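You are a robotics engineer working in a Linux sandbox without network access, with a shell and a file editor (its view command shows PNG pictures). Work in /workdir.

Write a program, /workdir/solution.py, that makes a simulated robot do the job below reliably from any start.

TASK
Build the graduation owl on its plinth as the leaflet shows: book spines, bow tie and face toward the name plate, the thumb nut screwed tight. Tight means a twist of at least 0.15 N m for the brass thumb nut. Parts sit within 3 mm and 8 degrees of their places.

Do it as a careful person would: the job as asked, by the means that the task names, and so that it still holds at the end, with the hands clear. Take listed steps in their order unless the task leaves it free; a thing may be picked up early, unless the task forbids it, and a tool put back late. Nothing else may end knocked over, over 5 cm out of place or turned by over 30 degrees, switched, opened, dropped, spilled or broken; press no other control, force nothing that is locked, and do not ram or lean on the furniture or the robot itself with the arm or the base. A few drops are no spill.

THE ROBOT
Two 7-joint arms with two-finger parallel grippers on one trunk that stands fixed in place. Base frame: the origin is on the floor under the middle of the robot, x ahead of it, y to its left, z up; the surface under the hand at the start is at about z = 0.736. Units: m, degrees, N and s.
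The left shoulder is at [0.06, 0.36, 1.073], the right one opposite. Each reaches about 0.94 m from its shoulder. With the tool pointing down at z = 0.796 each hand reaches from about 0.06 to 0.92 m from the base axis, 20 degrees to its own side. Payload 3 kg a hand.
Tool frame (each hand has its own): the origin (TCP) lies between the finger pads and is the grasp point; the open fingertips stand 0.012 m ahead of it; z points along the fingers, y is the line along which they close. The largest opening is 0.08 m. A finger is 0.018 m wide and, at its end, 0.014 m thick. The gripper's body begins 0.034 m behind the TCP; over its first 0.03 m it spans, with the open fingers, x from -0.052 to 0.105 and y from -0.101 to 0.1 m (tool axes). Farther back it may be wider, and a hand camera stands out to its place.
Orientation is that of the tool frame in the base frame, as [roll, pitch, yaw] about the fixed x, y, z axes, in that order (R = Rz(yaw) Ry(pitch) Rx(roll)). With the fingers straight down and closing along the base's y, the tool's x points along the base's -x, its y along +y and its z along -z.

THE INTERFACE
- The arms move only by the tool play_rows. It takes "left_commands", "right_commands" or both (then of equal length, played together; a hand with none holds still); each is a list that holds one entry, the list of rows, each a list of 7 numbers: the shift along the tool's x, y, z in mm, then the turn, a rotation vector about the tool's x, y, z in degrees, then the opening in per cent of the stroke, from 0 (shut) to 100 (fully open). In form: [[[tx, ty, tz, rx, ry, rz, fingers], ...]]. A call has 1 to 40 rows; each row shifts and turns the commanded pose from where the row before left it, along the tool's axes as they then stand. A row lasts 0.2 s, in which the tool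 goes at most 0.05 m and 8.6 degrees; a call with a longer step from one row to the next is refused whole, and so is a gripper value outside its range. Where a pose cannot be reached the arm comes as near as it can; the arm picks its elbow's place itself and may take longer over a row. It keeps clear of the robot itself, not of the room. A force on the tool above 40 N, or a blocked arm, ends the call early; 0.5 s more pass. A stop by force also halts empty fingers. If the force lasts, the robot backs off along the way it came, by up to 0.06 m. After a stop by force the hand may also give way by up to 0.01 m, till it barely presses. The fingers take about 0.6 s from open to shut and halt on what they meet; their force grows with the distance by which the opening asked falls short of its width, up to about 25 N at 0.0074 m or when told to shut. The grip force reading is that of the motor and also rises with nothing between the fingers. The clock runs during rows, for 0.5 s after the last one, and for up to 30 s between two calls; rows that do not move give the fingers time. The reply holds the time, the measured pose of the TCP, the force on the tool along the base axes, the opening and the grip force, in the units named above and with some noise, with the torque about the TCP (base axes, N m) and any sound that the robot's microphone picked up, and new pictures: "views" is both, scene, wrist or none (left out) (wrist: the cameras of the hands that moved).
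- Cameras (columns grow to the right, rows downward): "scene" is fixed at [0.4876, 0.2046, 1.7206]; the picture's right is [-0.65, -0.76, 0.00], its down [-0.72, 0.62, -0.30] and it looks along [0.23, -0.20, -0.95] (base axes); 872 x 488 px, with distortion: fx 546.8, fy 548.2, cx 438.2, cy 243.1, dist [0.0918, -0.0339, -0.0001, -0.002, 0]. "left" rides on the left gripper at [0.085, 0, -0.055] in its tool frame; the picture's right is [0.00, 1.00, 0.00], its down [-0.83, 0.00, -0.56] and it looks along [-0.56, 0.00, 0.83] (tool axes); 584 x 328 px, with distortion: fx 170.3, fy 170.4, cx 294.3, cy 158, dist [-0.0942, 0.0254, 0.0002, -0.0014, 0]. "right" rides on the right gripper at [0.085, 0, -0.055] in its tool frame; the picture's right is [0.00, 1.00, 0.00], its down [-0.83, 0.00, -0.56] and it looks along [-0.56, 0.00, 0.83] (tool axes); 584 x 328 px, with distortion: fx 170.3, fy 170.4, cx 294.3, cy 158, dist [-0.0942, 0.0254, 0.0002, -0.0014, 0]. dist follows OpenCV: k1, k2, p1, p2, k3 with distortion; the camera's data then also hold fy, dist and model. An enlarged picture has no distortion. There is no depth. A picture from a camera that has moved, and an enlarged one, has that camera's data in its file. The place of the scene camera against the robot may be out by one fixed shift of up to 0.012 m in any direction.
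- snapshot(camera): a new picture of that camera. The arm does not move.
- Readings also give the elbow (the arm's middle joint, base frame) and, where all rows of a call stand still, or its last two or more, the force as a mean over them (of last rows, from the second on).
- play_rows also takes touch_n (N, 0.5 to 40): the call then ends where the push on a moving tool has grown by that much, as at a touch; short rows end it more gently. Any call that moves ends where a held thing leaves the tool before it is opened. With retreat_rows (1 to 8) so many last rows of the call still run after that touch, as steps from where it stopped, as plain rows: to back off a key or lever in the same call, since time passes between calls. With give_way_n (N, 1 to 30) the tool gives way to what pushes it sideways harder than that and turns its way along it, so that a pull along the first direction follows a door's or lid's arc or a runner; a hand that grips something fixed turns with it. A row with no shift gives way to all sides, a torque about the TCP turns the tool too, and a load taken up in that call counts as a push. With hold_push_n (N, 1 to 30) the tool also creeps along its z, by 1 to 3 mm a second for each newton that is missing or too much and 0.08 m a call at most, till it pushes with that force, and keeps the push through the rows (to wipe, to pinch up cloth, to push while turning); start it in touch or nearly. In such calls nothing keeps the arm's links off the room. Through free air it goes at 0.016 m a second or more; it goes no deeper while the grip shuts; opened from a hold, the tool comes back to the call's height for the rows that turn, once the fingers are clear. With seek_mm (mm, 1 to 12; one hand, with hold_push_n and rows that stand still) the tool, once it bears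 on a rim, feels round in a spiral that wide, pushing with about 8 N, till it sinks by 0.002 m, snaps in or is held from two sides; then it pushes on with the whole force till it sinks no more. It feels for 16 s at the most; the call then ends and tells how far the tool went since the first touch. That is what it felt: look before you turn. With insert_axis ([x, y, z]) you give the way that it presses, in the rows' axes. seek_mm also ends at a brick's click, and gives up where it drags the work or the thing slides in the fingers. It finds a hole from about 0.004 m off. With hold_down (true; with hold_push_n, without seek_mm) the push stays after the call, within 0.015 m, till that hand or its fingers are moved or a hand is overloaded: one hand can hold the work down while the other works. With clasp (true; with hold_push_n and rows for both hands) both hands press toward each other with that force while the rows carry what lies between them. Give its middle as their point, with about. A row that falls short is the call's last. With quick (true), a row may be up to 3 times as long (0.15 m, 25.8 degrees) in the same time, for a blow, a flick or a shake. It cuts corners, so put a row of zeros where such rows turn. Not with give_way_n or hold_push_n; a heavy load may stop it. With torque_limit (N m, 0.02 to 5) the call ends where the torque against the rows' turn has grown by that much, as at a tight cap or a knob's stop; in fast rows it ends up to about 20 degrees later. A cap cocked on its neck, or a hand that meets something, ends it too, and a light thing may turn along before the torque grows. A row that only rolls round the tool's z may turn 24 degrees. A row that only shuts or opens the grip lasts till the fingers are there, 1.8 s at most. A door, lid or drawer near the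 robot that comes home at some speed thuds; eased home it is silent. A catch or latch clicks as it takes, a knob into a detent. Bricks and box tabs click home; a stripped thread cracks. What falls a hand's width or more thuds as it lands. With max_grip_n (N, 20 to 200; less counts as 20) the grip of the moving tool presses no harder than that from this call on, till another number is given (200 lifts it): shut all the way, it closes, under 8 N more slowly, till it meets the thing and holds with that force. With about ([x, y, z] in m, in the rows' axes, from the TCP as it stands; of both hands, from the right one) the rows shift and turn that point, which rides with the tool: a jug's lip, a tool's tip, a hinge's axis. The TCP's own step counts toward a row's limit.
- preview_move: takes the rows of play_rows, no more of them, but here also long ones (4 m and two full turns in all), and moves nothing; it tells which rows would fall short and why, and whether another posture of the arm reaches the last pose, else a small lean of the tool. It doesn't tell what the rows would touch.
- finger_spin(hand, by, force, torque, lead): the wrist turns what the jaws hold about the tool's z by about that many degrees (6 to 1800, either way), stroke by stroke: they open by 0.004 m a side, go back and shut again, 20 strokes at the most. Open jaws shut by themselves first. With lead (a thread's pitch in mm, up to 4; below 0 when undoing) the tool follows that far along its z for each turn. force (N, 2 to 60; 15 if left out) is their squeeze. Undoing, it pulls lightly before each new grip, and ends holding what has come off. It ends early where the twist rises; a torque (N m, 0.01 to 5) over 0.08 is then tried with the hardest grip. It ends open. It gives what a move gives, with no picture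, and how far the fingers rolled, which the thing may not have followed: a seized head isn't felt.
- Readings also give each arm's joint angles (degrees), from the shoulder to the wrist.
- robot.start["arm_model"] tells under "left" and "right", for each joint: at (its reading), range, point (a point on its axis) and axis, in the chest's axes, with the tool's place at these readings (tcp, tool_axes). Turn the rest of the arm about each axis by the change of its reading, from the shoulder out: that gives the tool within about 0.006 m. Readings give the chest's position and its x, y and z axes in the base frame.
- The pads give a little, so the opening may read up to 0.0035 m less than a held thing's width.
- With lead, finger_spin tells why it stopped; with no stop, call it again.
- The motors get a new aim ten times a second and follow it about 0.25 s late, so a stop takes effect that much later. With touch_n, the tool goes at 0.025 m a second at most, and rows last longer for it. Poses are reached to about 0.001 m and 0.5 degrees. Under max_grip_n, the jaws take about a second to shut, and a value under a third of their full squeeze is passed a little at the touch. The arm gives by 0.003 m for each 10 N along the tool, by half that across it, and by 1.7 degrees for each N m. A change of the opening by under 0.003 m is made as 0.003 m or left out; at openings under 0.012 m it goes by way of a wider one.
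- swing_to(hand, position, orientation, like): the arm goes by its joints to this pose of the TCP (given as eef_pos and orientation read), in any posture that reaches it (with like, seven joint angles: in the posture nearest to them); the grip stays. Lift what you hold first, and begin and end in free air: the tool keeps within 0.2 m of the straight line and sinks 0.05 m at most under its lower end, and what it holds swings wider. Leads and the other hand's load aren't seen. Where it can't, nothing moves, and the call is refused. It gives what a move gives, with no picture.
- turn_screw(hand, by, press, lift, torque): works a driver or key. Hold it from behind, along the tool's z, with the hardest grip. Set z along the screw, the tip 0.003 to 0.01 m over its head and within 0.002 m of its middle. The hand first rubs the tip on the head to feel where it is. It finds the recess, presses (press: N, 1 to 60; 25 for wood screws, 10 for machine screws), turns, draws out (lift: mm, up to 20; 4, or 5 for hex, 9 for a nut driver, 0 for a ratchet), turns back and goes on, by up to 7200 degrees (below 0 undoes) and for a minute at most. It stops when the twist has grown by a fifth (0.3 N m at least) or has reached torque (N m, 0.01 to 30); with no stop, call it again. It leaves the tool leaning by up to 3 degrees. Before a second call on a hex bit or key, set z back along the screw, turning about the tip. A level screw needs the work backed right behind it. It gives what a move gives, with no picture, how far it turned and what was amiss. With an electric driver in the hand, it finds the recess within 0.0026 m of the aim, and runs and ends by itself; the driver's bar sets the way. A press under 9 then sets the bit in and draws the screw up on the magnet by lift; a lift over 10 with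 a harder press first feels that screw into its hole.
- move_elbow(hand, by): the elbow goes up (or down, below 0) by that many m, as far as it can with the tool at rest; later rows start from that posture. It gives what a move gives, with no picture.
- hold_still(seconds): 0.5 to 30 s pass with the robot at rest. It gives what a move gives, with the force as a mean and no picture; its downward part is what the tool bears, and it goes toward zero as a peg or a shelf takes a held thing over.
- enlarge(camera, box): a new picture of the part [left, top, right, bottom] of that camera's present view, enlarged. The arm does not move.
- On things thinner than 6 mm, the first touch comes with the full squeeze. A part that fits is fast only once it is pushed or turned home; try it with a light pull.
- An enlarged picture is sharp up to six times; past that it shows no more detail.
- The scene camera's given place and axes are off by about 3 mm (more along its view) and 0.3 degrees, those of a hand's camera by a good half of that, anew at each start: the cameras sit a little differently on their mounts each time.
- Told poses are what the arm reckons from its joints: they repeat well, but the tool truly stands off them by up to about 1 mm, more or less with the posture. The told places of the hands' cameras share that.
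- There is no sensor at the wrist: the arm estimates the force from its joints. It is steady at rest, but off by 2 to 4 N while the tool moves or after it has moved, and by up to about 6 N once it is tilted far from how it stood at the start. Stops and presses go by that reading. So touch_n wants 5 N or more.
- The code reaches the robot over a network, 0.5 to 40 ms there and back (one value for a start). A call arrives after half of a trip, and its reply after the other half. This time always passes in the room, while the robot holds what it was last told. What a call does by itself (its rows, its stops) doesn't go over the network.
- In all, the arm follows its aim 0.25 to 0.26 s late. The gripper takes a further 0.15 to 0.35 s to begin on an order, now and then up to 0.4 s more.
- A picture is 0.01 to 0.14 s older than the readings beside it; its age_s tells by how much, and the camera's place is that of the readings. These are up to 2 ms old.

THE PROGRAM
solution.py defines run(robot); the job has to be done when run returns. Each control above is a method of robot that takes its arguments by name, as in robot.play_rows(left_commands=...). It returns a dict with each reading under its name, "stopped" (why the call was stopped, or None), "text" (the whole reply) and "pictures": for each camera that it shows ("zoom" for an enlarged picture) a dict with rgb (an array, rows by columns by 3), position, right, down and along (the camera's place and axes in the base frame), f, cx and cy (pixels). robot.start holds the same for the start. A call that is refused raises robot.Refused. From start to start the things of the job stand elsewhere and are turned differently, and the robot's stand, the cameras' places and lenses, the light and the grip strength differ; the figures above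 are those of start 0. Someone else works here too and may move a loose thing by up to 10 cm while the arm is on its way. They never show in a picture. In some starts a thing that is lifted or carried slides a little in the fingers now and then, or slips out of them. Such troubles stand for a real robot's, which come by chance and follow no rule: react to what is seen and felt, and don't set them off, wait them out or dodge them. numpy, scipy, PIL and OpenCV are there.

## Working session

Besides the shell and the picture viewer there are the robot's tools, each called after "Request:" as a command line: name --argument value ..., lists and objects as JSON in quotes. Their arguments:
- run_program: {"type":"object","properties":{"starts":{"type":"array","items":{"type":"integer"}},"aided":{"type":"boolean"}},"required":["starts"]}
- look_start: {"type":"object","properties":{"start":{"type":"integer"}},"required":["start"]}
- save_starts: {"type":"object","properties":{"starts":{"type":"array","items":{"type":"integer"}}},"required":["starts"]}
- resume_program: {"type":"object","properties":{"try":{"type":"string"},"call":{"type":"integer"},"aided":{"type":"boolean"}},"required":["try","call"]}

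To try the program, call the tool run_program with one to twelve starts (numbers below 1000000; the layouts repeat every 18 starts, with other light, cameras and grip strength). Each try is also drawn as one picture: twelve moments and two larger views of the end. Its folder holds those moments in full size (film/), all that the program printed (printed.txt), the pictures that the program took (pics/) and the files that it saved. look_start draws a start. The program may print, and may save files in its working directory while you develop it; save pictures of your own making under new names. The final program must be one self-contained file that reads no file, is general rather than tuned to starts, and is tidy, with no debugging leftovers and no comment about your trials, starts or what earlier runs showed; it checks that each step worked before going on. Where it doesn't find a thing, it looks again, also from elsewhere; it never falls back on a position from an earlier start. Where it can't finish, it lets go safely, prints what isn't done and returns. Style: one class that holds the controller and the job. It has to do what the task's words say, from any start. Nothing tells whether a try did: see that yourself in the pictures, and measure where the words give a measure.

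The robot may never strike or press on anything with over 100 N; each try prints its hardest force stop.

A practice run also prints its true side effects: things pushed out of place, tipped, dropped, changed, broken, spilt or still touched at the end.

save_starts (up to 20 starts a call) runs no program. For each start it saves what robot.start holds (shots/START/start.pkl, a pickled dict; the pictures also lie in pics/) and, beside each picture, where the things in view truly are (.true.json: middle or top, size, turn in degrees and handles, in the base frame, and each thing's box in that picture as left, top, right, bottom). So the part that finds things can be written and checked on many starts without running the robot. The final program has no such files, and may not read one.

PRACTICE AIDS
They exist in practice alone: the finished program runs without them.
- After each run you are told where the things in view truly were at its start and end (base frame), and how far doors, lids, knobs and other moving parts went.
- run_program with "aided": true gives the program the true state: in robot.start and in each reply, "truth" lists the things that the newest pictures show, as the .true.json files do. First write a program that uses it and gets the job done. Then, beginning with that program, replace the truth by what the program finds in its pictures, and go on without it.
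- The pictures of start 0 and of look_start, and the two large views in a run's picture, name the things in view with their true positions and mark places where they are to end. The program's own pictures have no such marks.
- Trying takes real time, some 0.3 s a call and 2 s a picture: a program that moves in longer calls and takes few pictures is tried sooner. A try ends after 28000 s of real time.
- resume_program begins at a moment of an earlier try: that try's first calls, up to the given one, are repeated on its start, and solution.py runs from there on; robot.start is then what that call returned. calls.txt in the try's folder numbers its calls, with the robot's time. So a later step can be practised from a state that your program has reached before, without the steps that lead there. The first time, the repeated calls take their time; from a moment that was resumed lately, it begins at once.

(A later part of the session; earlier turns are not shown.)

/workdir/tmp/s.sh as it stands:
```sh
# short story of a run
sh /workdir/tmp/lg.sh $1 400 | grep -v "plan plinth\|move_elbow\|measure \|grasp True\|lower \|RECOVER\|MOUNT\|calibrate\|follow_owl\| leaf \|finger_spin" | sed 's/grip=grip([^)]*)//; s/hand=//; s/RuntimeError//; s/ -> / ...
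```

```bash
cd /workdir && cat src/b_view.py src/c_see.py src/d_find.py
```

```text
# ---------------------------------------------------------------- pictures

def lens(picture, rays):
    """Pixels of a camera's whole, distorted picture for rays in the camera's axes."""
    x, y = rays[..., 0] / rays[..., 2], rays[..., 1] / rays[..., 2]
    k1, k2, p1, p2, k3 = picture.get("dist", np.zeros(5))
    r2 = x * x + y * y
    radial = 1 + r2 * (k1 + r2 * (k2 + r2 * k3))
    x, y = (x * radial + 2 * p1 * x * y + p2 * (r2 + 2 * x * x),
            y * radial + 2 * p2 * x * y + p1 * (r2 + 2 * y * y))
    return np.stack([picture["f"] * x + picture["cx"], picture.get("fy", picture["f"]) * y + picture["cy"]], -1)


def sample(image, pixels):
    """Values of an image at an array of pixel positions; zero outside of it."""
    grid = pixels.reshape(-1, pixels.shape[-2], 2).astype(np.float32)
    return cv2.remap(image, grid, None, cv2.INTER_LINEAR).reshape(pixels.shape[:-1] + image.shape[2:])


def unclipped(rgb):
    """Gives back some of their red to warm colours that are overexposed."""
    red, green, blue = np.moveaxis(np.float32(rgb), -1, 0)
    clipped = (red > max(215, 0.93 * np.percentile(red, 99.9))) & (green > 1.07 * blue)
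    return np.dstack([np.maximum(red, clipped * (green + 0.85 * (green - blue))), green, blue])


def panorama(whole, tiles=()):
    """A camera's whole picture without distortion, sharpened by enlarged tiles of it."""
    f = 360 if tiles else 170
    size, centre = (int(3.9 * f), int(1.75 * f)), np.array([1.95, 0.98]) * f
    v, u = np.mgrid[:size[1], :size[0]].astype(np.float32)
    rays = np.stack([u - centre[0], v - centre[1], np.full_like(u, f)], -1).astype(np.float32)
    plain = unclipped(sample(whole["rgb"], lens(whole, rays)))
    total, weight = plain * 1e-3, np.full(u.shape, 1e-3, np.float32)
    for tile in tiles:
        scale = f / tile["f"]
        warp = np.c_[np.eye(2) * scale, centre - scale * np.array([tile["cx"], tile["cy"]])]
        rgb = cv2.warpAffine(unclipped(tile["rgb"]), warp, size, borderMode=cv2.BORDER_REPLICATE)
        share = cv2.warpAffine(np.outer(*map(np.bartlett, tile["rgb"].shape[:2])).astype(np.float32), warp, size)
        fair = (share[::4, ::4] > 0) & (rgb[::4, ::4].max(-1) < 245)
        if fair.any():
            gain = np.median((plain[::4, ::4][fair] + 1) / (rgb[::4, ::4][fair] + np.float32(1)), axis=0)
            total += rgb * (share[..., None] * gain)
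            weight += share
    return dict(whole, rgb=total / weight[..., None], f=f, cx=centre[0], cy=centre[1])


def make_view(picture, offset=0.0, screens=(), tint=None, palette=PALETTE):
    """A picture without distortion, scaled so that the grey of the table is 1. offset corrects the
    camera's place, screens are (shape, pose) pairs in front of it, tint is its usual colour cast."""
    rgb = np.asarray(picture["rgb"], np.float32)
    some = cv2.blur(rgb, (3, 3))[::4, ::4].reshape(-1, 3) + 1
    chroma = np.log(some[:, ::2] / some[:, 1:2])
    usable = (some.min(1) > 45) & (some.max(1) < 250)
    windows = (0.25, 0.15, 0.1, 0.06, 0.06) if tint is None else (0.08, 0.06)
    tint, grey = np.array([-0.03, 0.03]) if tint is None else tint, 190
    for window in windows:
        plain = usable & (norm(chroma - tint, axis=1) < window)
        if plain.mean() > 0.03:
            tint, grey = np.median(chroma[plain], axis=0), np.median(some[plain, 1])
    white = np.float32(grey * np.exp([tint[0], 0, tint[1]]))
    return Record(rgb=rgb / white, tint=tint, position=np.add(picture["position"], offset), f=picture["f"],
                  axes=np.array([picture[k] for k in ("right", "down", "along")]),
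                  centre=np.array([picture["cx"], picture["cy"]]), size=np.array(rgb.shape[1::-1]),
                  screens=list(screens), palette=palette, maps={})


def project(view, points):
    local = (points - view.position) @ view.axes.T
    return local[..., :2] / np.maximum(local[..., 2:], 1e-3) * view.f + view.centre


def rays_at(view, pixels):
    return np.c_[(pixels - view.centre) / view.f, np.ones(len(pixels))] @ view.axes


def within(view, pixels, margin=1):
    return ((pixels > margin) & (pixels < view.size - 1 - margin)).all(-1)


def likeness(rgb, limits):
    """How well colours agree with a paint's limits, from 0 to 1."""
    middle, spread, pale, rich, dark, bright = np.moveaxis(limits, -1, 0)
    veil = np.float32(0.1) * (dark == 0)[..., None]  # in the pitch dark, colour is only grain
    hue, saturation, value = np.moveaxis(cv2.cvtColor(rgb + veil, cv2.COLOR_RGB2HSV), -1, 0)
    slack = np.minimum.reduce([1.2 - abs((hue - middle + 180) % 360 - 180) / spread,
                               (saturation - pale) / (0.01 + 0.25 * pale) + (pale == 0),
                               (rich - saturation) / (0.03 + 0.12 * rich) + (rich == 1),
                               (value - dark) / (0.03 + 0.2 * dark), (bright - value) / (0.2 * bright)])
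    return np.clip(0.5 + slack, 0, 1)


def painted(view, paint, pixels):
    """The likeness of a paint at some pixels of a view."""
    if paint not in view.maps:
        like, light = likeness(view.rgb, view.palette[paint]), view.rgb[..., 1]
        if paint == PAINT["brass"]:  # a glint or a sheen counts neither for nor against
            like = np.maximum(like, 0.5 * (light > 1.25))
        if paint == PAINT["black"]:
            like = np.minimum(like, 1 - 0.5 * (light > 0.7))
        view.maps[paint] = np.uint8(255 * like)
    return sample(view.maps[paint], pixels) / np.float32(255)


def unscreened(view, pixels):
    """1 for pixels at which a view shows the room, 0 where it shows nothing or the robot's own hand."""
    if "open" not in view.maps:
        mask = (view.rgb.max(-1) > 0).astype(np.uint8)
        for form, pose in view.screens:
            for piece in form.solids:
                outline = np.clip(project(view, placed(pose, piece.corners)), -1e4, 1e4)
                cv2.fillConvexPoly(mask, cv2.convexHull(outline.astype(np.int32)), 0)
        view.maps["open"] = cv2.erode(mask, np.ones((5, 5)))
    return np.float32(sample(view.maps["open"], pixels))


# ---------------------------------------------------------------- finding and measuring

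def colour_score(form, pose, view, moves=np.zeros((1, 3)), others=(), cells=26):
    """Compares a shape's paints with a view, at each of some small moves. Gives the area that
    agrees less the area that does not, for each move, and the area in sight."""
    middle = placed(pose, form.middle[None])
    depth = (middle[0] - view.position) @ view.axes[2]
    if depth < 0.03:
        return np.zeros(len(moves)), 0.0
    outline = np.clip(project(view, placed(pose, form.corners)), -0.2 * view.size, 1.2 * view.size)
    cell = max(np.sqrt(np.prod(np.ptp(outline, axis=0))) / cells, 0.7)
    low, high = outline.min(0) - 2.5 * cell, outline.max(0) + 3 * cell
    pixels = np.stack(np.meshgrid(*[np.arange(a, b, cell) for a, b in zip(low, high)]), -1)
    rays = rays_at(view, pixels.reshape(-1, 2))
    reach, paint, _ = cast([(form, pose)], view.position, rays)
    clear = cast(others, view.position, rays)[0] >= reach
    paint, clear = paint.reshape(pixels.shape[:2]), clear.reshape(pixels.shape[:2])
    around = ndimage.binary_dilation(paint >= 0, iterations=3) & ~ndimage.binary_dilation(paint >= 0)
    slides = (project(view, middle + moves) - project(view, middle))[:, None]
    main, score, area = form.solids[0].paint, np.zeros(len(moves)), 0.0
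    for colour in np.unique(paint):
        chosen = clear & (around if colour < 0 else paint == colour)
        if colour == PAINT["any"] or not chosen.any():
            continue
        spots = pixels[chosen] + slides
        seen = unscreened(view, spots)
        if colour < 0:
            score -= (seen * np.maximum(2 * painted(view, main, spots) - 1, 0)).sum(1) * (paint >= 0).sum() / around.sum()
            continue
        seen *= 0.3 if colour == PAINT["white"] else 1  # the table passes for white as well
        area += seen.sum(1).mean()
        if colour == PAINT["hole"]:
            score += 2 * (seen * (1 - 2 * painted(view, main, spots))).sum(1)
        else:
            score += (seen * (2 * painted(view, colour, spots) - 1)).sum(1)
    size = (cell / view.f) ** 2 * depth ** 3 / norm(middle[0] - view.position)
    return score * size, area * size


def agreement(form, pose, views, others=(), cells=26):
    """colour_score summed over views."""
    pairs = [colour_score(form, pose, view, others=others, cells=cells) for view in views]
    return sum(score[0] for score, _ in pairs), sum(area for _, area in pairs) + 1e-9


def sweep(form, poses, views, span, others=()):
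    """Slides each pose over the table to where the colours agree best; best first."""
    steps = np.linspace(-span, span, 11)
    moves = np.array([(x, y, 0) for x in steps for y in steps])
    found, areas = [], []
    for pose in poses:
        pairs = [colour_score(form, pose, view, moves, others, 18) for view in views]
        score = sum(s for s, _ in pairs)
        areas.append(sum(a for _, a in pairs))
        found.append((score.max(), shift(*moves[score.argmax()]) @ pose))
    return sorted(((s / (np.mean(areas) + 1e-9), p) for s, p in found), key=lambda pair: -pair[0])


def visible_edges(form, pose, view, others, most=350):
    """Points on those edges of a shape that a view should show, their normals in the picture
    and the paints on their two sides."""
    points = placed(pose, form.rim[:, 0])
    along, first, second = (form.rim[:, k] @ pose[:3, :3].T for k in (1, 2, 3))
    rays = unit(points - view.position)
    a, b = dot(first, rays), dot(second, rays)
    shown = (a * b < 0) | ((dot(first, second) < 0.8) & (np.maximum(a, b) < -0.05))
    keep = np.flatnonzero(shown & within(view, project(view, points), 4))
    keep = keep[::len(keep) // most + 1]
    points, along = points[keep], along[keep]
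    pixels = project(view, points)
    across = unit(project(view, points + along * MM) - pixels)[:, ::-1] * (1, -1)
    depth = (points - view.position) @ view.axes[2]
    aside = across * (view.f * MM / depth)[:, None]
    rays = rays_at(view, np.vstack([pixels - 0.25 * aside, pixels + 0.25 * aside, pixels]))
    reach, paint, normal = (np.split(v, 3) for v in cast([(form, pose)], view.position, rays))
    rays = rays_at(view, np.vstack([pixels - 1.2 * aside, pixels + 1.2 * aside]))
    front, behind = (np.split(v, 2) for v in cast([*others, *view.screens], view.position, rays)[:2])
    step = abs(np.minimum(reach[0], 9) - np.minimum(reach[1], 9)) > 2.5 * MM
    keep = ((reach[2] > depth - 0.4 * MM) & (np.minimum(*front) > depth - 4 * MM)
            & ((paint[0] != paint[1]) | (dot(normal[0], normal[1]) < 0.9) | step))
    wooden = (np.array(paint[:2]) < 0) & (np.array(behind) == PAINT["wood"])  # much like a wing in colour
    return points[keep], across[keep], *np.where(wooden, behind, paint[:2])[:, keep]


def edge_marks(form, pose, view, others, reach):
    """Looks across each visible edge for steps in the picture. Gives, a row for each point:
    how the point moves with the pose, where the steps lie (both in pixels), how well each
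    step suits the edge, the pixels to a metre and the error to expect in pixels."""
    points, across, before, after = visible_edges(form, pose, view, others)
    if len(points) < 6:
        return None
    local = (points - view.position) @ view.axes.T
    scale, pixels = view.f / local[:, 2], project(view, points)
    half = int(min(reach * np.median(scale), 60)) + 7
    line = pixels[:, None] + np.arange(-half, half + 1)[:, None] * across[:, None]
    sideways = across[:, None, ::-1] * (1, -1)
    rgb = sum(sample(view.rgb, line + k * sideways) for k in (-1.5, 0, 1.5)) / 3
    smooth = ndimage.gaussian_filter1d(rgb, 1.0, axis=1)
    slope = ndimage.gaussian_filter1d(rgb, 1.0, axis=1, order=1)
    steep, contrast = norm(slope, axis=-1), norm(slope / (smooth + 0.15), axis=-1)
    known = [((p >= 0) & (p < PAINT["hole"]))[:, None] for p in (before, after)]
    first, second = (likeness(rgb, view.palette[paint, None]) for paint in (before, after))
    suits = ((0.25 + 0.75 * np.where(known[0], first, 1 - second)[:, :-6])
             * (0.25 + 0.75 * np.where(known[1], second, 1 - first)[:, 6:]))
    darkening = slope[:, 3:-3].sum(-1) < 0
    for paint, like, darker in ((before, first[:, :-6], ~darkening), (after, second[:, 6:], darkening)):
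        suits = np.maximum(suits, (paint == PAINT["black"])[:, None] * like * darker)
    left, mid, right = steep[:, 2:-4], steep[:, 3:-3], steep[:, 4:-2]
    crisp = contrast[:, 3:-3] ** 2 / (contrast[:, 3:-3] ** 2 + 0.05 ** 2)
    worth = suits * crisp * (mid > left) * (mid >= right) * within(view, line[:, 3:-3], 3)
    where = np.arange(3 - half, half - 2) + np.clip((right - left) / (4 * mid - 2 * left - 2 * right + 1e-9), -1, 1)
    best = np.argsort(-worth, axis=1)[:, :4]
    push = scale[:, None] * np.c_[across, -dot(across, local[:, :2]) / local[:, 2]] @ view.axes
    lever = cross(points - placed(pose, form.middle[None]), push)
    noise = np.sqrt(0.8 ** 2 + (0.002 * view.f) ** 2 + (0.2 * MM * scale) ** 2)
    return np.c_[push, lever], np.take_along_axis(where, best, 1), np.take_along_axis(worth, best, 1), scale, noise


def fit(form, pose, views, slack, others=(), reach=4 * MM, frame=np.eye(4)):
    """Moves a shape till its edges lie on those of the views. slack is how far it is expected to
    be off: along (mm) and about (degrees) the frame's axes. Gives the pose and the share of
    the edges that were found."""
    start, share, axes = pose, 0.0, np.kron(np.eye(2), frame[:3, :3])
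    stiffness = axes / np.r_[np.multiply(slack[:3], MM), np.radians(slack[3:])] ** 2 @ axes.T
    for reach in (reach, max(reach / 2.5, 1.2 * MM), 0.8 * MM):
        marks = [m for m in (edge_marks(form, pose, view, others, reach) for view in views) if m]
        if not marks:
            return pose, 0.0
        rates, where, worth, scale, noise = (np.concatenate(column) for column in zip(*marks))
        middle = placed(pose, form.middle[None])[0]
        off = np.r_[middle - placed(start, form.middle[None])[0], np.radians(rotvec(pose @ inv(start)))]
        step = np.zeros(6)
        for width in np.geomspace(0.6 * reach, 0.1 * MM, 10):
            blur = np.hypot(noise, width * scale)
            odds = worth * np.exp(-0.5 * ((where - (rates @ step)[:, None]) / blur[:, None]) ** 2)
            total = odds.sum(1) + 1e-9
            weight = total / (total + 0.3) / (blur * noise) * min(1, 40 * len(marks) / len(scale))
            step = np.linalg.solve(rates.T * weight @ rates + stiffness,
                                   rates.T @ (weight * dot(odds, where) / total) - stiffness @ off)
        pose = shift(*(middle + step[:3])) @ turn(np.degrees(step[3:])) @ shift(*-middle) @ pose
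        share = odds.max(1).mean()
    return pose, share


def settle(name, pose, table):
    """The resting pose that a measured pose is close to, else that pose itself."""
    form = SHAPES[name]
    up = max((pose[:3, :3] @ rest[2, :3] for rest in RESTS[name]), key=lambda axis: axis[2])
    middle = placed(pose, form.middle[None])[0]
    flat = shift(*middle) @ turn(cross(up, Z), np.degrees(1)) @ shift(*-middle) @ pose
    over = placed(flat, form.corners)[:, 2].min() - table
    return shift(z=-over) @ flat if up[2] > 0.997 and abs(over) < 3 * MM else pose


def grade(form, pose, views, others, slack, reach=4 * MM, frame=np.eye(4)):
    """Fits a pose and rates it by its edges and its colours: about 1 to 1.7 for the real thing."""
    pose, share = fit(form, pose, views, slack, others, reach, frame)
    score, area = agreement(form, pose, views, others)
    return 1.5 * share + 0.6 * score / area, pose


def locate(name, guesses, views, others, span, form=None):
    """The best fit of a thing among rough guesses that may be off by span, and its grade."""
    form, tried, starts = form or SHAPES[name], [], []
    slack = (8, 8, 3, 12, 12, 20) if "wing" in name else (8, 8, 2, 1, 1, 20)
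    ranked = sweep(form, guesses, views, span, others)
    for score, pose in ranked:
        if len(tried) < 6 and score > max(ranked[0][0] - 0.3, -0.3) and not any(near(pose, p, 1, 20) for p in starts):
            starts.append(pose)
            tried.append(grade(form, pose, views, others, slack, max(5 * MM, form.radius / 16)))
    quality, pose = max(tried, key=lambda pair: pair[0], default=(-1, guesses[0]))
    if quality > 0.5 and name in LOOK_ALIKE:
        return grade(form, facing(name, form, pose, views, others)[0], views, others, slack)
    return quality, pose


def facing(name, form, pose, views, others):
    """Of the turns in which a thing looks much alike, the one that the views favour, and the
    area in square millimetres by which they do."""
    poses = [pose @ turn(Z, angle) for angle in range(0, 360, LOOK_ALIKE[name])]
    scores = [agreement(form, p, views, others, 70)[0] for p in poses]
    return poses[int(np.argmax(scores))], np.diff(sorted(scores))[-1] / MM ** 2


def ground_map(views, paint, height, stride=1):
    """For each view and each cell of the table, the likeness of a paint at that height, and
    whether the view shows the cell."""
    points = np.dstack([GRID[::stride, ::stride], np.full(GRID[::stride, ::stride].shape[:2], height)])
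    pixels = [project(view, points) for view in views]
    return (np.array([painted(view, paint, p) for view, p in zip(views, pixels)]),
            np.array([unscreened(view, p) for view, p in zip(views, pixels)]))


def consensus(views, paint, height, stride=1):
    like, seen = ground_map(views, paint, height, stride)
    return ((like * seen).sum(0) / np.maximum(seen.sum(0), min(2, len(views)))) ** 3


def table_height(views):
    """The height at which the views agree on the books, made exact by their edges."""
    books = [name for name in SHAPES if "book" in name]
    heights = np.arange(0.66, 0.84, 0.004)
    overlap = [sum(consensus(views, SHAPES[name].solids[0].paint, z, 2).sum() for name in books) for z in heights]
    rough, found = map_table(views, heights[np.argmax(overlap)] - 14 * MM), []
    for name in books:
        quality, pose = search(name, SHAPES[name], views, rough, {}, RESTS[name][:1])
        if quality > 0.5:
            quality, pose = grade(SHAPES[name], pose, views, (), (8, 8, 15, 0.2, 0.2, 5), 6 * MM)
            found += [pose[2, 3]] * bool(quality > FOUND)
    return float(np.median(found)) if found else None


def map_table(views, height):
    """The table's height and maps of it: what some view shows in its grey, what is bare table,
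    what is bulky or lies off the table, and what is covered but has table before and beside it."""
    like, seen = ground_map(views, PAINT["table"], height)
    clear = (like * seen).max(0)
    bulky = cv2.morphologyEx(np.uint8(clear < 0.5), cv2.MORPH_OPEN, np.ones((44, 44)))
    bulky = ndimage.binary_fill_holes(cv2.morphologyEx(bulky, cv2.MORPH_CLOSE, np.ones((44, 44))))
    patches = ndimage.label(widen(np.uint8(clear < 0.5), 12 * MM) == 0)[0]
    bare = widen(np.uint8(patches == 1 + np.bincount(patches.ravel(), minlength=2)[1:].argmax()), 12 * MM)
    covered = np.maximum.accumulate(bare, 0) & np.maximum.accumulate(bare[:, ::-1], 1)[:, ::-1] & ~bare
    return Record(z=height, clear=clear, bare=bare > 0, bulky=widen(np.uint8(bulky), 8 * MM) > 0,
                  covered=covered > 0)


def search(name, form, views, table, known, rests):
    """Looks for a thing all over the table, away from the known things."""
    seed = form.solids[0]
    centre = seed.corners.mean(0)
    radius = norm((seed.corners - centre)[:, :2], axis=1).max() / CELL
    like = consensus(views, seed.paint, table.z + np.median([placed(r, centre[None])[0, 2] for r in rests]))
    like[table.bulky] = 0
    if form is not SHAPES[name]:  # the plinth, hidden under its parts
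        like = 1 - table.clear
    others = [(SHAPES[other], pose) for other, pose in known.items()]
    like[widen(relief(others, below=table.z + 20 * MM), 10 * MM) > 0] = 0
    y, x = np.ogrid[-40:41, -40:41]
    ring = (abs(np.hypot(x, y) - radius - 4) < 2).astype(np.float32)
    merit = (ndimage.gaussian_filter(like, 0.4 * radius) - cv2.filter2D(like, -1, ring / ring.sum())) \
        * cv2.filter2D(table.clear, -1, ring / ring.sum()) ** 2
    peaks = np.argwhere((merit == ndimage.maximum_filter(merit, 15)) & (merit > 0.02))
    best = (-1, None)
    for i, j in sorted(peaks, key=lambda peak: -merit[tuple(peak)])[:4]:
        closest = best_views(views, np.r_[GRID[i, j], table.z + 15 * MM])
        quality, pose = locate(name, turned_about(name, GRID[i, j], table.z, rests), closest, others, 11 * MM, form)
        middle = placed(pose, form.middle[None])
        if quality > best[0] and all(norm(placed(p, f.middle[None]) - middle) > 15 * MM for f, p in others):
            best = quality, pose
        if best[0] > SURE:
            break
    return best


def best_views(views, point, count=3):
    """The nearest views that show a point."""
    showing = [view for view in views if unscreened(view, project(view, point + box(1, 1, 1) * 15 * MM)).mean() > 0.7]
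    return sorted(showing, key=lambda view: norm(view.position - point))[:count] or views[:1]


def turned_about(name, place, table, rests):
    """Poses of a thing in all its turns, with its main piece over a place on the table."""
    centre = SHAPES[name].solids[0].corners.mean(0)
    poses = [turn(Z, yaw) @ rest for rest in rests
             for yaw in range(0, SYMMETRY.get(name, 360) if abs(rest[2, 2]) > 0.99 else 360, 15)]
    return [shift(*(place - placed(pose, centre[None])[0, :2]), table) @ pose for pose in poses]


def find_leaflet(views, table):
    """The leaflet at the back of the table, by the bright line along its foot, and the share of that line that shows."""
    pixels = [project(view, np.dstack([GRID, np.full(GRID.shape[:2], table.z + 4 * MM)])) for view in views]
    seen = np.array([unscreened(view, p) for view, p in zip(views, pixels)])
    light = (seen * [sample(view.rgb, p).min(-1) for view, p in zip(views, pixels)]).sum(0) / (seen.sum(0) + 1e-3)
    step = np.clip((np.roll(light, -2, 0) - np.roll(light, 2, 0)) / 0.12, 0, 1)
    step *= np.roll(table.bare, 5, 0) & (GRID[..., 0] > GRID[..., 0].mean())
    found = []
    for yaw in range(-110, -69):
        along, across, _ = np.moveaxis(np.dstack(np.mgrid[-40:41, -100:101, :1][..., 0]) @ turn(Z, yaw)[:3, :3], -1, 0)
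        foot = np.clip(1 - abs(across), 0, 1) * np.where(abs(along) * CELL < 0.21, 1, -1) * CELL / 0.42
        match = cv2.filter2D(step, -1, foot, borderType=cv2.BORDER_CONSTANT)
        place = GRID[np.unravel_index(match.argmax(), match.shape)]
        found.append((match.max(), shift(*place, table.z) @ turn(Z, yaw)))
    return max(found, key=lambda pair: pair[0])


def widen(heights, margin):
    size = 2 * int(round(margin / CELL)) + 1
    return cv2.dilate(heights, cv2.getStructuringElement(cv2.MORPH_ELLIPSE, (size, size)))


def relief(things, below=np.inf):
    """The height of (shape, pose) pairs over each cell of the table's grid; 0 where there is none."""
    heights = np.zeros(GRID.shape[:2], np.float32)
    pieces = [placed(pose, piece.corners) for form, pose in things for piece in form.solids]
    for corners in sorted(pieces, key=lambda c: c[:, 2].max()):
        if corners[:, 2].min() < below:
            cells = np.round((corners[:, 1::-1] - GRID[0, 0, ::-1]) / CELL * 16).astype(np.int32)
            cv2.fillConvexPoly(heights, cv2.convexHull(cells), float(corners[:, 2].max()), shift=4)
    return heights
```

```bash
cd /workdir && cat dev.py; cat tmp/t.sh; cat tmp/case.py; cat tmp/w2.py; cat tmp/ed.py
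```

```text
"""Development wrapper: logs, compares with truth, saves overlays."""
import sys,os,time,pickle,traceback
sys.path[:0]=['/workdir','/workdir/tmp']
import owl
from owl import *
from data import NAMES,draw,dif
np.set_printoptions(precision=1,suppress=True,linewidth=200)
class Spy:
    def __init__(s,robot,log): s.r=robot;s.start=robot.start;s.Refused=robot.Refused;s.truth={};s.log=log;s.n=0;s.t=0;s.note(robot.start)
    def note(s,r):
        T={}
        for t in r.get('truth') or []:
            if t['name'] in NAMES: T.setdefault(NAMES[t['name']],[]).append(t)
        s.truth.update(T); s.t=r.get('t',s.t)
        if 'left_joint angles' in r: vars(s).setdefault('joints',[]).append((s.n,r['left_joint angles'],r['right_joint angles']))
    def __getattr__(s,name):
        def f(**k):
            r=getattr(s.r,name)(**k);s.n+=1;s.note(r)
            extra=[l[:230] for l in r['text'].split('\n') if l and not l.startswith(('left_','right_','chest','t:','stops so far','hardest press')) and 'joints allow' not in l]
            if name not in('snapshot','enlarge') and (extra or r['stopped']): s.log('!!',name,extra or r['stopped'],r.get(k.get('hand','')+'_joint angles',''))
            return r
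        return f
def fmt(p):
    if not isinstance(p,np.ndarray) or p.shape!=(4,4):
        if isinstance(p,Record) and hasattr(p,'width'):
            g=p.pose;return f"grip(z{g[:3,2]} x{g[:3,0]} at{g[:3,3]*1000})"
        if isinstance(p,Record) and hasattr(p,'cost'): return ' '.join(f'{k}={fmt(v)}' for k,v in vars(p).items())
        if isinstance(p,(float,np.floating)): return f'{p:.2f}'
        if isinstance(p,tuple): return '/'.join(map(fmt,p))
        if isinstance(p,(list,Record)): return '..'
        return str(p)
    return f"({p[0,3]*1e3:.1f},{p[1,3]*1e3:.1f},{p[2,3]*1e3:.1f} y{np.degrees(np.arctan2(p[1,0],p[0,0])):.1f} t{np.degrees(np.arccos(np.clip(p[2,2],-1,1))):.1f})"
class Dev(OwlBuilder):
    depth=0
    def __init__(s,robot):
        s.f=open('log.txt','w');s.t0=time.time();s.k=0;s.cases=[];s.store={};os.makedirs('ov',exist_ok=True)
        super().__init__(Spy(robot,s.log))
        cfg=eval(open('/workdir/tmp/cfg.txt').read());s.rng=np.random.default_rng();s.drops=[n for n in SEATS if s.rng.random()<cfg.get(n,cfg['p'])]
    def log(s,*a): print(f'{s.robot.n:4d} {s.robot.t:4.0f}'+' '*s.depth,*a,file=s.f,flush=True)
    def err(s,name):
        T=s.robot.truth.get(name.replace('second ',''))
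        if not T or name not in s.known or name=='leaflet': return ''
        p=s.known[name];m=placed(p,SHAPES[name].middle[None])[0];t=min(T,key=lambda t:norm(t['centre']-m));sym=SYMMETRY.get(name,360)
        e=(m-t['centre'])*1000
        return f"err[{e[0]:.1f} {e[1]:.1f} {e[2]:.1f} y{(np.degrees(np.arctan2(p[1,0],p[0,0]))-t['yaw']+sym/2)%sym-sym/2:.0f} T{t['tilt']}]"
    def case(s,kind,name,views,guess):
        if not views or name not in s.known: return ''
        s.k+=1
        for v in views:
            if not hasattr(v,'key'): v.key=len(s.store);s.store[v.key]=(0,dict(vars(v),rgb=cv2.imencode('.jpg',np.uint8(np.clip(v.rgb*160,0,255)))[1],maps={},screens=[([q.corners for q in f.solids],p) for f,p in v.screens]))
        s.cases.append(dict(k=s.k,kind=kind,name=name,views=[v.key for v in views],guess=guess,known=dict(s.known),built=dict(s.built),truth=dict(s.robot.truth),held=s.held and dict(vars(s.held)),tools={h:s.tool(h) for h in HANDS},z=s.table.z))
        ims=[draw(v,[(SHAPES[name],s.known[name])],s.things(name)) for v in views[-4:]]
        from mont import mont
        mont(ims,f'ov/{s.k:03d}.jpg',min(2,len(ims)))
        q=grade(SHAPES[name],s.known[name],views,s.things(name),[.05]*6,.001)[0]
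        for v in views: v.maps={}
        return f'#{s.k} q{q:.2f}'
    def measure(s,name,views,*a,**k):
        g=s.known[name]
        try: return super().measure(name,views,*a,**k)
        finally: s.log('measure',name,s.case('measure',name,views,g),fmt(s.known[name]),'moved',dif(s.known[name],g),s.err(name))
    def close_up(s,hand,name,*a):
        v=super().close_up(hand,name,*a);s.recent=getattr(s,'recent',[])[-3:]+[v];return v
    def check_grasp(s,*a,**k):
        h=s.held;b=h.pose;g=h.prior;r='FAIL'
        try: r=super().check_grasp(*a,**k);return r
        finally: s.log('grasp',r,s.case('grasp',h.name,s.recent[-1:],g),'moved',dif(h.pose,b),fmt(s.known[h.name]),s.err(h.name),f'op{s.opening(h.hand):.1f}')
    def examine(s,name,*a):
        g=s.known[name];s.recent=[];q=super().examine(name,*a);s.log('examine',name,s.case('examine',name,s.recent,g),fmt(s.known.get(name)),s.err(name));return q
    def identify(s,views):
        t=time.time();r=super().identify(views);s.log('identify',f'{time.time()-t:.0f}s z{s.table.z:.4f} wall{s.wall:.2f}','doubt',r,'missing',[n for n in SHAPES if n not in s.known],s.case('survey','plinth',views,None))
        s.log('  ',' '.join(n[:4]+s.err(n)[3:] for n in s.known));return r
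    def rel(s):
        T=s.robot.truth
        if 'plinth' not in T: return ''
        return ' '.join(f"{n[:3]}{(T[n][0]['yaw']-T['plinth'][0]['yaw']+m/2)%m-m/2:.0f}" for n,m in(('collar',360),('head',360),('mortarboard',90),('tassel',360),('nut',360)))+f" h{(T['nut'][0]['centre'][2]-T['plinth'][0]['centre'][2])*1e3:.0f} "+f"T{rotvec(s.built['tassel'])[2]:.0f} "+s.err('plinth')
    def calibrate(s,hand):
        super().calibrate(hand);s.log('calibrate',hand,s.arms[hand].offset*1000)
    def follow(s,hand,path,*a,**k):
        h=s.held
        if h and len(path)>3 and h.name in s.drops and s.rng.random()<.6:
            s.drops.remove(h.name);n=s.rng.integers(2,len(path)+1);super().follow(hand,path[:n],*a,**k);s.log('INJECT DROP',h.name,fmt(s.known[h.name]))
            s.arms[hand].jaws=min(80,h.width+6);s.play(hand,[[*s.rng.normal(0,4,2),0,0,s.rng.normal(0,2),0]]*4);s.arms[hand].aim=s.tool(hand);s.arms[hand].jaws=0;s.play(hand,[STILL]*4);path=[]
        r=super().follow(hand,path,*a,**k)
        if not r: s.log('follow FAILED',hand,fmt(s.tool(hand)),'aim',fmt(path[-1]) if len(path) else '',s.reading[hand+'_joint angles'],s.reading[hand+'_ft_force'])
        return r
    def outlook(s,*a):
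        s.quiet=1;c=super().outlook(*a);s.quiet=0;s.outl=getattr(s,'outl',[])+[round(c)];return c
    def bring_in_reach(s,*a):
        s.outl=[];t=time.time()
        try: return super().bring_in_reach(*a)
        finally: s.log('BRING_IN_REACH done',s.outl)
    def save(s):
        pickle.dump(dict(joints=s.robot.joints,cases=s.cases,views={k:v[1] for k,v in s.store.items()}),open('cases.pkl','wb'))
        s.log('END real',round(time.time()-s.t0),'built',len(s.built))
def traced(name,before=False):
    def f(s,*a,**k):
        t=time.time()
        if before: s.log(name.upper(),*map(fmt,a))
        s.depth+=1
        try: r=getattr(OwlBuilder,name)(s,*a,**k)
        except Exception as e:
            if not hasattr(e,'seen'): e.seen=1;s.log('RAISED',repr(e),[f'{x.name}:{x.lineno}' for x in traceback.extract_tb(e.__traceback__) if 'owl.py' in x.filename])
            raise
        finally: s.depth-=1
        if not before and not s.quiet: s.log(name,*map(fmt,a[name=='lower':][:1]),'->',fmt(r),f'{time.time()-t:.0f}s',*([s.rel(),fmt(s.tool(a[0]))] if name=='follow_owl' else []))
        return r
    if hasattr(OwlBuilder,name): setattr(Dev,name,f)
for n in('plan','lower','follow_owl','nip_up'): traced(n)
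owl.OwlBuilder.quiet=0
for n in('add','survey','put_down','mount','recover','tighten','set_aside','unwind','inspect','clear_way','shift_to','fish_out'): traced(n,True)
KEEP=('owl','handled','sites','tight','arms','chest','known','built','held','table','wall','clutter','seats')
def persist(s,step,*names):
    pickle.dump({k:getattr(s,k) for k in KEEP},open(f'state{s.robot.n}.pkl','wb'));return OwlBuilder.persist(s,step,*names)
Dev.persist=persist
def run(robot,job='build',state=None):
    if state: robot.start.setdefault('arm_model',{})
    d=Dev(robot)
    if state: vars(d).update(pickle.load(open(state,'rb')))
    try: getattr(d,job)() if isinstance(job,str) else job(d)
    finally: d.save()
# terse story: run from to width
sh /workdir/tmp/s.sh $1 400 | grep -v "SURVEY\| ADD \|nip_up\|UNWIND\|force on the tool changed" | sed "s/\['[a-z_]*:[0-9].*\('[a-z_]*:[0-9]*', '[a-z_]*:[0-9]*'\)\]/\1/; s/ z0.7[0-9]* wall[0-9.]*//; s/doubt \[\] //; s/missing \[\] //; s/last=True/L/; s/last=False/-/; s/ [0-9]*s$//; s/^ *\([0-9]*\) [0-9]* /\1 /; s/\(FAILED[^[]*\)\[[^]]*\]/\1/" | awk -v a=${2:-0} -v b=${3:-99999} '$1>=a && $1<=b' | cut -c1-${4:-150}
from data import *
import glob
def load(run):
    d=glob.glob(f'/workdir/runs/{run}*')[0]
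    D=pickle.load(open(d+'/cases.pkl','rb'));D['by']={c['k']:c for c in D['cases']}
    import json
    D['raw']={}
    for f in sorted(glob.glob(d+'/pics/*zoom.json')):
        j=json.load(open(f));D['raw'].setdefault(round(j['f']),[]).append(dict(j,file=f[:-4]+'png'))
    D['whole']=[dict(json.load(open(f)),file=f[:-4]+'png') for h in HANDS for f in sorted(glob.glob(d+f'/pics/*{h}.json'))]
    return D
def pic(j): return dict(j,rgb=cv2.imread(j['file'])[...,::-1].copy())
def num(j): return int(j['file'].split('/')[-1].split('_')[0])
def pano(D,v):
    Zs={num(j):j for L in D['raw'].values() for j in L};sharp=v['f']==360
    L=[j for j in D['whole'] if norm(v['position']-j['position'])<.006 and norm(v['axes'][2]-j['along'])<.0002 and (not sharp or all(num(j)-k in Zs for k in range(1,7)))]
    if L: j=L[0];return panorama(pic(j),[pic(Zs[num(j)-k]) for k in range(1,7) if sharp])
def raw(D,v):
    L=[j for k in(-1,0,1) for j in D['raw'].get(round(v['f'])+k,[]) if norm(v['centre']-(j['cx'],j['cy']))<.3 and norm(v['position']-j['position'])<.006 and norm(v['axes'][2]-j['along'])<.0003]
    return min(L,key=lambda j:norm(v['axes'][2]-j['along'])+norm(v['axes'][0]-j['right'])) if L else None
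def views(D,c):
    out=[]
    for i in c['views']:
        v=dict(D['views'][i]);v['rgb']=cv2.imdecode(v['rgb'],1).astype(np.float32)/160;v['maps']={}
        v['screens']=[(shape(*[solid('any',q*1000,0) for q in f]),p) for f,p in v['screens']]
        j=raw(D,v)
        if j: v['rgb']=make_view(dict(j,rgb=unclipped(cv2.imread(j['file'])[...,::-1])),tint=v['tint']).rgb;v['file']=j['file']
        if v['size'][0] in(1404,663) and (p:=pano(D,v)): v['rgb']=make_view(p,tint=v['tint']).rgb
        v['palette']=GLARE if v['palette'][0,1]>10 else PALETTE
        out.append(Record(**v))
    return out
def others(c,*but): return [(SHAPES[n],p) for n,p in c['known'].items() if n!=c['name'] and n not in but]
def builder(c,left=.33):
    st=pickle.load(open('/workdir/shots/0/start.pkl','rb'))
    b=OwlBuilder(Record(start=st,Refused=KeyError));b.reading=dict(st);b.known=dict(c['known']);b.built=dict(c['built']);b.held=c['held'] and Record(**c['held'])
    for h in HANDS:
        a=b.arms[h];a.picture=st['pictures'][h];cam=np.eye(4);cam[:3]=np.transpose([a.picture[k] for k in ("right","down","along","position")]);a.mount=inv(b.tool(h))@cam
        b.reading[h+'_eef_pos']=c['tools'][h][:3,3];b.reading[h+'_orientation']=Rotation.from_matrix(c['tools'][h][:3,:3]).as_euler('xyz',degrees=True);a.aim=b.tool(h)
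    if b.held: b.reading[b.held.hand+'_opening']=b.held.width/1000;b.arms[b.held.hand].jaws=0
    b.table=Record(z=c['z'],left=left,bare=(GRID[...,0]>.52)&(GRID[...,0]<.95)&(abs(GRID[...,1])<.33))
    b.sites=[p[:2,3] for n,p in b.known.items() if n!='leaflet'];b.wall=max(.55,max(p[1] for p in b.sites)+.25);b.handled=set(b.built)
    b.owl=owl_shape(b.built)
    return b
def states(run): return sorted(glob.glob(f'/workdir/runs/{run}/state*.pkl'),key=lambda f:int(f.split('state')[-1][:-4]))
def restored(run,k,cls=OwlBuilder):
    st=pickle.load(open('/workdir/shots/0/start.pkl','rb'));b=cls(Record(start=st,Refused=KeyError));b.reading=dict(st)
    vars(b).update(pickle.load(open(states(run)[k],'rb')))
    if not b.sites: b.sites=[p[:2,3] for n,p in b.known.items() if n!='leaflet']
    return b
def survey_views(run,b,nums,op=80):
    """survey views from the pictures with these numbers"""
    import json
    V=[]
    for n in nums:
        f=[x for h in HANDS for x in glob.glob(f'/workdir/runs/{run}/pics/{n:03d}_{h}.json')][0];h='left' if 'left' in f else 'right'
        P=lambda f:pic(dict(json.load(open(f)),file=f[:-4]+'png'))
        w=P(f);p=panorama(w,[P(f'/workdir/runs/{run}/pics/{n-k:03d}_zoom.json') for k in range(1,7)])
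        cam=np.eye(4);cam[:3]=np.transpose([w[k] for k in ("right","down","along","position")]);a=b.arms[h];tool=cam@inv(a.mount)
        V.append(make_view(p,tool[:3,:3]@a.offset,[(fingers_shape(op),tool)],a.tint))
    return V
from sim import *
def why(b,name,G=None,n=14):
    P=b.known[name];G=G or GRIPS[name];R=b.rate(G,[P])[0];opts=[(h,g) for h in HANDS for g in G];L=[]
    C={m:summit([(SHAPES[m],p)]) for m,p in b.known.items() if m!=name};C['clut']=b.clutter
    for (h,g),r in zip(opts,R):
        if np.isfinite(r):
            t=P@g.pose;A=b.arm_at(h,t,g.width+8)
            hit={m[:5]+'hf'[k]:round(rise_needed([a],c,0,.0015)*1e3) for m,c in C.items() for k,a in enumerate(A)}
            L.append((max(hit.values()),f"{h} z{t[:3,2].round(2)} y{t[:3,1].round(2)} {r:.1f} {({m:v for m,v in hit.items() if v>0})}"))
    print(name,fmt(P),len(L));[print(' ',l) for _,l in sorted(L)[:n]]
if __name__=='__main__':
    b=restored(sys.argv[1],int(sys.argv[2]),Sim);print({n:fmt(p) for n,p in b.known.items() if n in('plinth','leaflet')},b.wall);why(b,sys.argv[3])
import os
os.chdir('/workdir/src')
def sub(f,a,b):
    s=open(f).read(); assert a in s,(f,a); open(f,'w').write(s.replace(a,b))
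def between(f,a,b,new):
    s=open(f).read(); i=s.index(a); j=s.index(b,i+1) if b else len(s); open(f,'w').write(s[:i]+new+s[j:])
def build(): os.system('sh /workdir/build.sh')
```

```bash
cd /workdir && export OMP_NUM_THREADS=1; ls runs/044_start1042/state*; sh tmp/t.sh 044_start1042 0 330 170 | grep -v "PUT_DOWN" | head -50; cat tmp/sim.py
```

```text
runs/044_start1042/state0.pkl
runs/044_start1042/state143.pkl
runs/044_start1042/state172.pkl
runs/044_start1042/state217.pkl
runs/044_start1042/state55.pkl
50 identify 26s #1 q1.27
55 examine red book #2 q1.48 (752.8,160.0,737.7 y-149.0 t0.0) err[0.8 1.0 -1.3 y0 T0]
55 plan red book cost=0.00 left  L
55 plan green book cost=0.00 left  L
55 plan blue book cost=1.21 left  L
55 plan body cost=inf
55 BRING_IN_REACH done [167, 167, 182, 172, 178, 151, 183, 190, 180, 179, 193]
55 plan red book cost=2.75 left  L
66 plan red book cost=0.15 left  L
67 !! play_rows ['stopped in row 13 (left hand): the held thing left the tool] 
67 RAISED ('the red book has slipped out of the hand') 'reach:1137', 'follow:1131'
111 identify 2s doubt ['red book'] #6 q1.15
116 examine red book #7 q1.44 (868.3,113.2,739.2 y-175.1 t0.0) err[0.3 1.2 0.2 y180 T180]
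116 plan red book cost=13.49 left  L
127 plan red book cost=6.79 left  L
143 plan green book cost=4.00 left  L
154 plan green book cost=0.09 left  L
172 plan blue book cost=15.37 left  -
183 plan blue book cost=14.26 left  -
190 plan blue book cost=3.19 left  L
201 plan blue book cost=0.05 left  L
217 plan body cost=inf
217 CLEAR_WAY .. body ..
217 plan body cost=inf
217 plan body cost=inf
217 plan nut cost=0.00 left  L
217 SHIFT_TO plinth ..
234 BRING_IN_REACH done [240, 144, 144, 144, 144, 144, 144, 144, 144, 144, 144]
234 plan body cost=inf
234 CLEAR_WAY .. body ..
234 plan body cost=inf
234 plan body cost=inf
234 plan nut cost=0.00 left  L
234 BRING_IN_REACH done [144, 144, 144, 144, 144, 144, 144, 144, 144, 144, 144]
234 plan body cost=inf
234 FISH_OUT body
234 plan body cost=13.09 left  L
242 RAISED ('the fingers did not close on the body as they should') ['fish_out:2009', 'pick:1692']
284 identify 1s #42 q0.79
284 plan body cost=inf
284 CLEAR_WAY .. body ..
284 plan body cost=inf
284 plan body cost=inf
284 plan nut cost=0.00 left  L
284 BRING_IN_REACH done [144, 144, 144, 144, 144, 144, 144, 144, 144, 144, 144]
284 plan body cost=inf
284 FISH_OUT body
284 plan body cost=14.28 left  L
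289 RAISED ('the body is not where it was') 'check_surroundings:1487', 'miss:1465'
"""kinematic rehearsal of the job: python sim.py mode [layouts]"""
from case import *
from dev import fmt
from multiprocessing import Pool
import owl
SRC={0:'019_start0',3:'019_start3',4:'019_start4',6:'019_start6',10:'019_start10',11:'019_start11',9:'020_start27',15:'020_start33',19:'020_start19',25:'020_start25',30:'020_start30'}
SRC.update({k:f'026_start{k}' for k in(1,2,5,7,8,12)});SRC.update({k:f'030_start{k}' for k in(13,14,16,17)})
SRC.update({100:'033_start1000',104:'034_start1004',101:'034_start1001',103:'034_start1003',105:'034_start1005'})
class Sim(OwlBuilder):
    drop=None;verbose=0
    def survey(s,*w):
        s.known.update(s.lost);s.lost={}
        if 'plinth' in s.known: s.note('plinth',s.known['plinth'])
    def recover(s): pass
    def withdraw(s): pass
    def scatter(s,name,rests,r0,r1):
        p=s.known[name];cloud=s.cloud(name)
        for _ in range(200):
            a=s.rng.uniform(0,6.3);spot=p[:2,3]+s.rng.uniform(r0,r1)*np.array([np.cos(a),np.sin(a)])
            P=turned_about(name,spot,s.table.z,[rests[s.rng.integers(len(rests))]]);q=P[s.rng.integers(len(P))]
            c=tuple(np.int32((spot-GRID[0,0])/CELL))
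            if .55<spot[0]<.9 and s.table.bare[c] and spot[1]<np.max(s.sites,0)[1]+.02 and rise_needed([(SHAPES[name],q)],cloud,0,.006)<=0: s.note(name,q);return
    def pick(s,name,hand,grip):
        s.tried[hand,id(grip)]+=1
        if s.mode=='move' and name not in s.hit and name not in('plinth','tassel') and s.rng.random()<.5:
            s.hit.add(name);s.scatter(name,RESTS[name][:1],.05,.1);s.o.append(f'{name}:moved');raise RuntimeError('x')
        s.table.bare |= widen(relief([(SHAPES[name], s.known[name])], s.table.z + 5 * MM), 5 * MM) > 0
        if s.mode=='drop' and name not in s.hit and name!='plinth' and s.rng.random()<.5:
            s.hit.add(name);s.scatter(name,RESTS[name][1:],.0,.1);s.o.append(f'{name}:drop{s.known[name][2,:3].round(1)}');raise RuntimeError('x')
        p=inv(grip.pose)@shift(*s.rng.normal(0,.0004,3))@turn(s.rng.normal(0,.7,3))
        s.held=Record(name=name,hand=hand,width=grip.width,prior=p,pose=p,quality=SURE);s.note(name,at(z=20)@s.known[name])
        s.o.append(f'{name[:3]}{s.last.cost:.0f}')
    def plan(s,name,*a):
        t=time.time();s.last=super().plan(name,*a)
        if s.verbose: print('plan',name,fmt(s.known[name]),fmt(s.last),f'{time.time()-t:.1f}s')
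        return s.last
    def put_down(s,goal):
        n=s.held.name;s.held=None;s.note(n,goal);s.o[-1]+='h' if goal[2,3]-s.table.z>.01 and goal[2,2]>.99 else '_' if goal[2,2]>.99 else '~'
        if n=='plinth': s.o[-1]+=fmt(goal)
    def travel(s,*a): pass
    def lower(s,goal,*a): s.goal=goal
    def release(s,*a):
        n=s.held.name;s.held=None;p=s.goal;f=SHAPES[n];up=p[:3,:3]@toppled(f,p[None,2,:3])[0];m=placed(p,f.middle[None])[0]
        p=shift(*m)@turn(unit(cross(up,Z)),np.degrees(np.arccos(min(1,up[2]))))@shift(*-m)@p
        s.lost[n]=settle(n,shift(z=s.table.z-placed(p,f.corners)[:,2].min())@p,s.table.z);s.o[-1]+=f'ASIDE{p[2,:3].round(1)}'
    def mount(s,goal):
        n=s.held.name;s.held=None;s.known[n]=goal;s.tight=True;assert s.accept(n)
    def persist(s,step,*names):
        s.tried.clear()
        for k in range(8):
            try: s.survey();return step(*names)
            except Exception as e:
                if not isinstance(e,RuntimeError): import traceback;traceback.print_exc();break
                if 'no grip' in str(e) or 'well' in str(e): break
        n=names[0];s.o.append(f'DEAD:{n}{fmt(s.known.get(n))}');s.held=None
        pickle.dump({k:v for k,v in vars(s).items() if k not in('robot','troubles')},open(f'/workdir/tmp/dead/{s.tag}_{n}.pkl','wb'))
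        s.known[n]=s.places(n)[0];s.tight=True;s.accept(n)
def make(k,mode='plain',seed=0):
    st=pickle.load(open('/workdir/shots/0/start.pkl','rb'));b=Sim(Record(start=st,Refused=ZeroDivisionError));b.reading=dict(st)
    if isinstance(k,str): vars(b).update(pickle.load(open(f'/workdir/tmp/dead/{k}.pkl','rb')));return b
    r=SRC[k];vars(b).update(pickle.load(open(f'/workdir/tmp/lay/{r}.pkl' if r<'021' or r[:3]=='033' else states(r)[1],'rb')))
    b.clutter[b.table.bulky[tuple(np.int32((b.clutter[:,:2]-GRID[0,0])/CELL+.5).T)],2]=b.table.z+.032
    dz=b.known['red book'][2,3]-b.table.z;b.table.z+=dz
    for n,p in b.known.items():
        lo=placed(p,SHAPES[n].corners)[:,2].min()-b.table.z
        if abs(lo)<.006: b.known[n]=shift(z=-lo)@p
    b.mode,b.o,b.lost,b.hit,b.rng,b.tag=mode,[],{},set(),np.random.default_rng(seed*100+k),f'{mode}{seed}_{k}';return b
def one(a):
    cv2.setNumThreads(1);b=make(*a);t=time.time();owl.print=lambda *a:0;b.build()
    return f'{a[0]} {time.time()-t:.0f}s '+' '.join(b.o)
if __name__=='__main__':
    for l in Pool(2).imap(one,[(k,sys.argv[1],int(sys.argv[2])) for k in (list(map(int,sys.argv[3:])) or sorted(SRC))]): print(l,flush=True)
```

```bash
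cd /workdir && export OMP_NUM_THREADS=1; python3 tmp/w2.py 044_start1042 4 body; python3 tmp/m2.py 044_start1042; ls runs/044_start1042 | head -30; nproc
```

```text
{'leaflet': '(1002.5,-10.0,739.4 y-96.0 t0.0)', 'plinth': '(839.9,15.6,739.0 y179.1 t0.1)'} 0.5527779221156723
body (965.0,293.7,739.4 y-99.0 t0.0) 0
['plinth', 'body', 'head', 'tassel', 'second wing'] {'leaflet': '(1005.0,-10.0,734.9 y-94.0 t0.0)', 'plinth': '(842.9,12.4,738.4 y-1.9 t1.1)', 'stand': '(759.5,-111.2,739.8 y-127.3 t0.5)', 'red book': '(753.3,156.3,739.2 y-149.2 t0.2)', 'green book': '(725.5,286.7,734.9 y-163.5 t0.0)', 'blue book': '(878.7,182.4,734.9 y-78.6 t0.0)', 'body': '(965.9,294.1,734.9 y-98.8 t0.0)', 'head': '(894.6,-147.2,731.7 y159.7 t0.6)', 'mortarboard': '(901.7,-262.2,734.9 y72.6 t0.0)', 'tassel': '(799.1,-116.7,786.4 y-126.1 t0.5)', 'nut': '(720.7,1.5,739.1 y0.1 t0.4)', 'collar': '(659.7,-275.4,741.4 y-171.0 t0.1)', 'wing': '(957.6,-11.0,733.6 y3.9 t4.9)', 'second wing': '(729.3,-233.8,741.2 y70.5 t1.6)'}
calls.txt
cases.pkl
film
film.png
log.txt
ov
pics
printed.txt
solution.py
state0.pkl
state143.pkl
state172.pkl
state217.pkl
state55.pkl
1Traceback (most recent call last):
  File "/workdir/tmp/m2.py", line 11, in <module>
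    pickle.dump({k:getattr(b,k) for k in dev.KEEP},open(f'lay/{run}.pkl','wb'))
                                                   ~~~~^^^^^^^^^^^^^^^^^^^^^^^
FileNotFoundError: [Errno 2] No such file or directory: 'lay/044_start1042.pkl'
```

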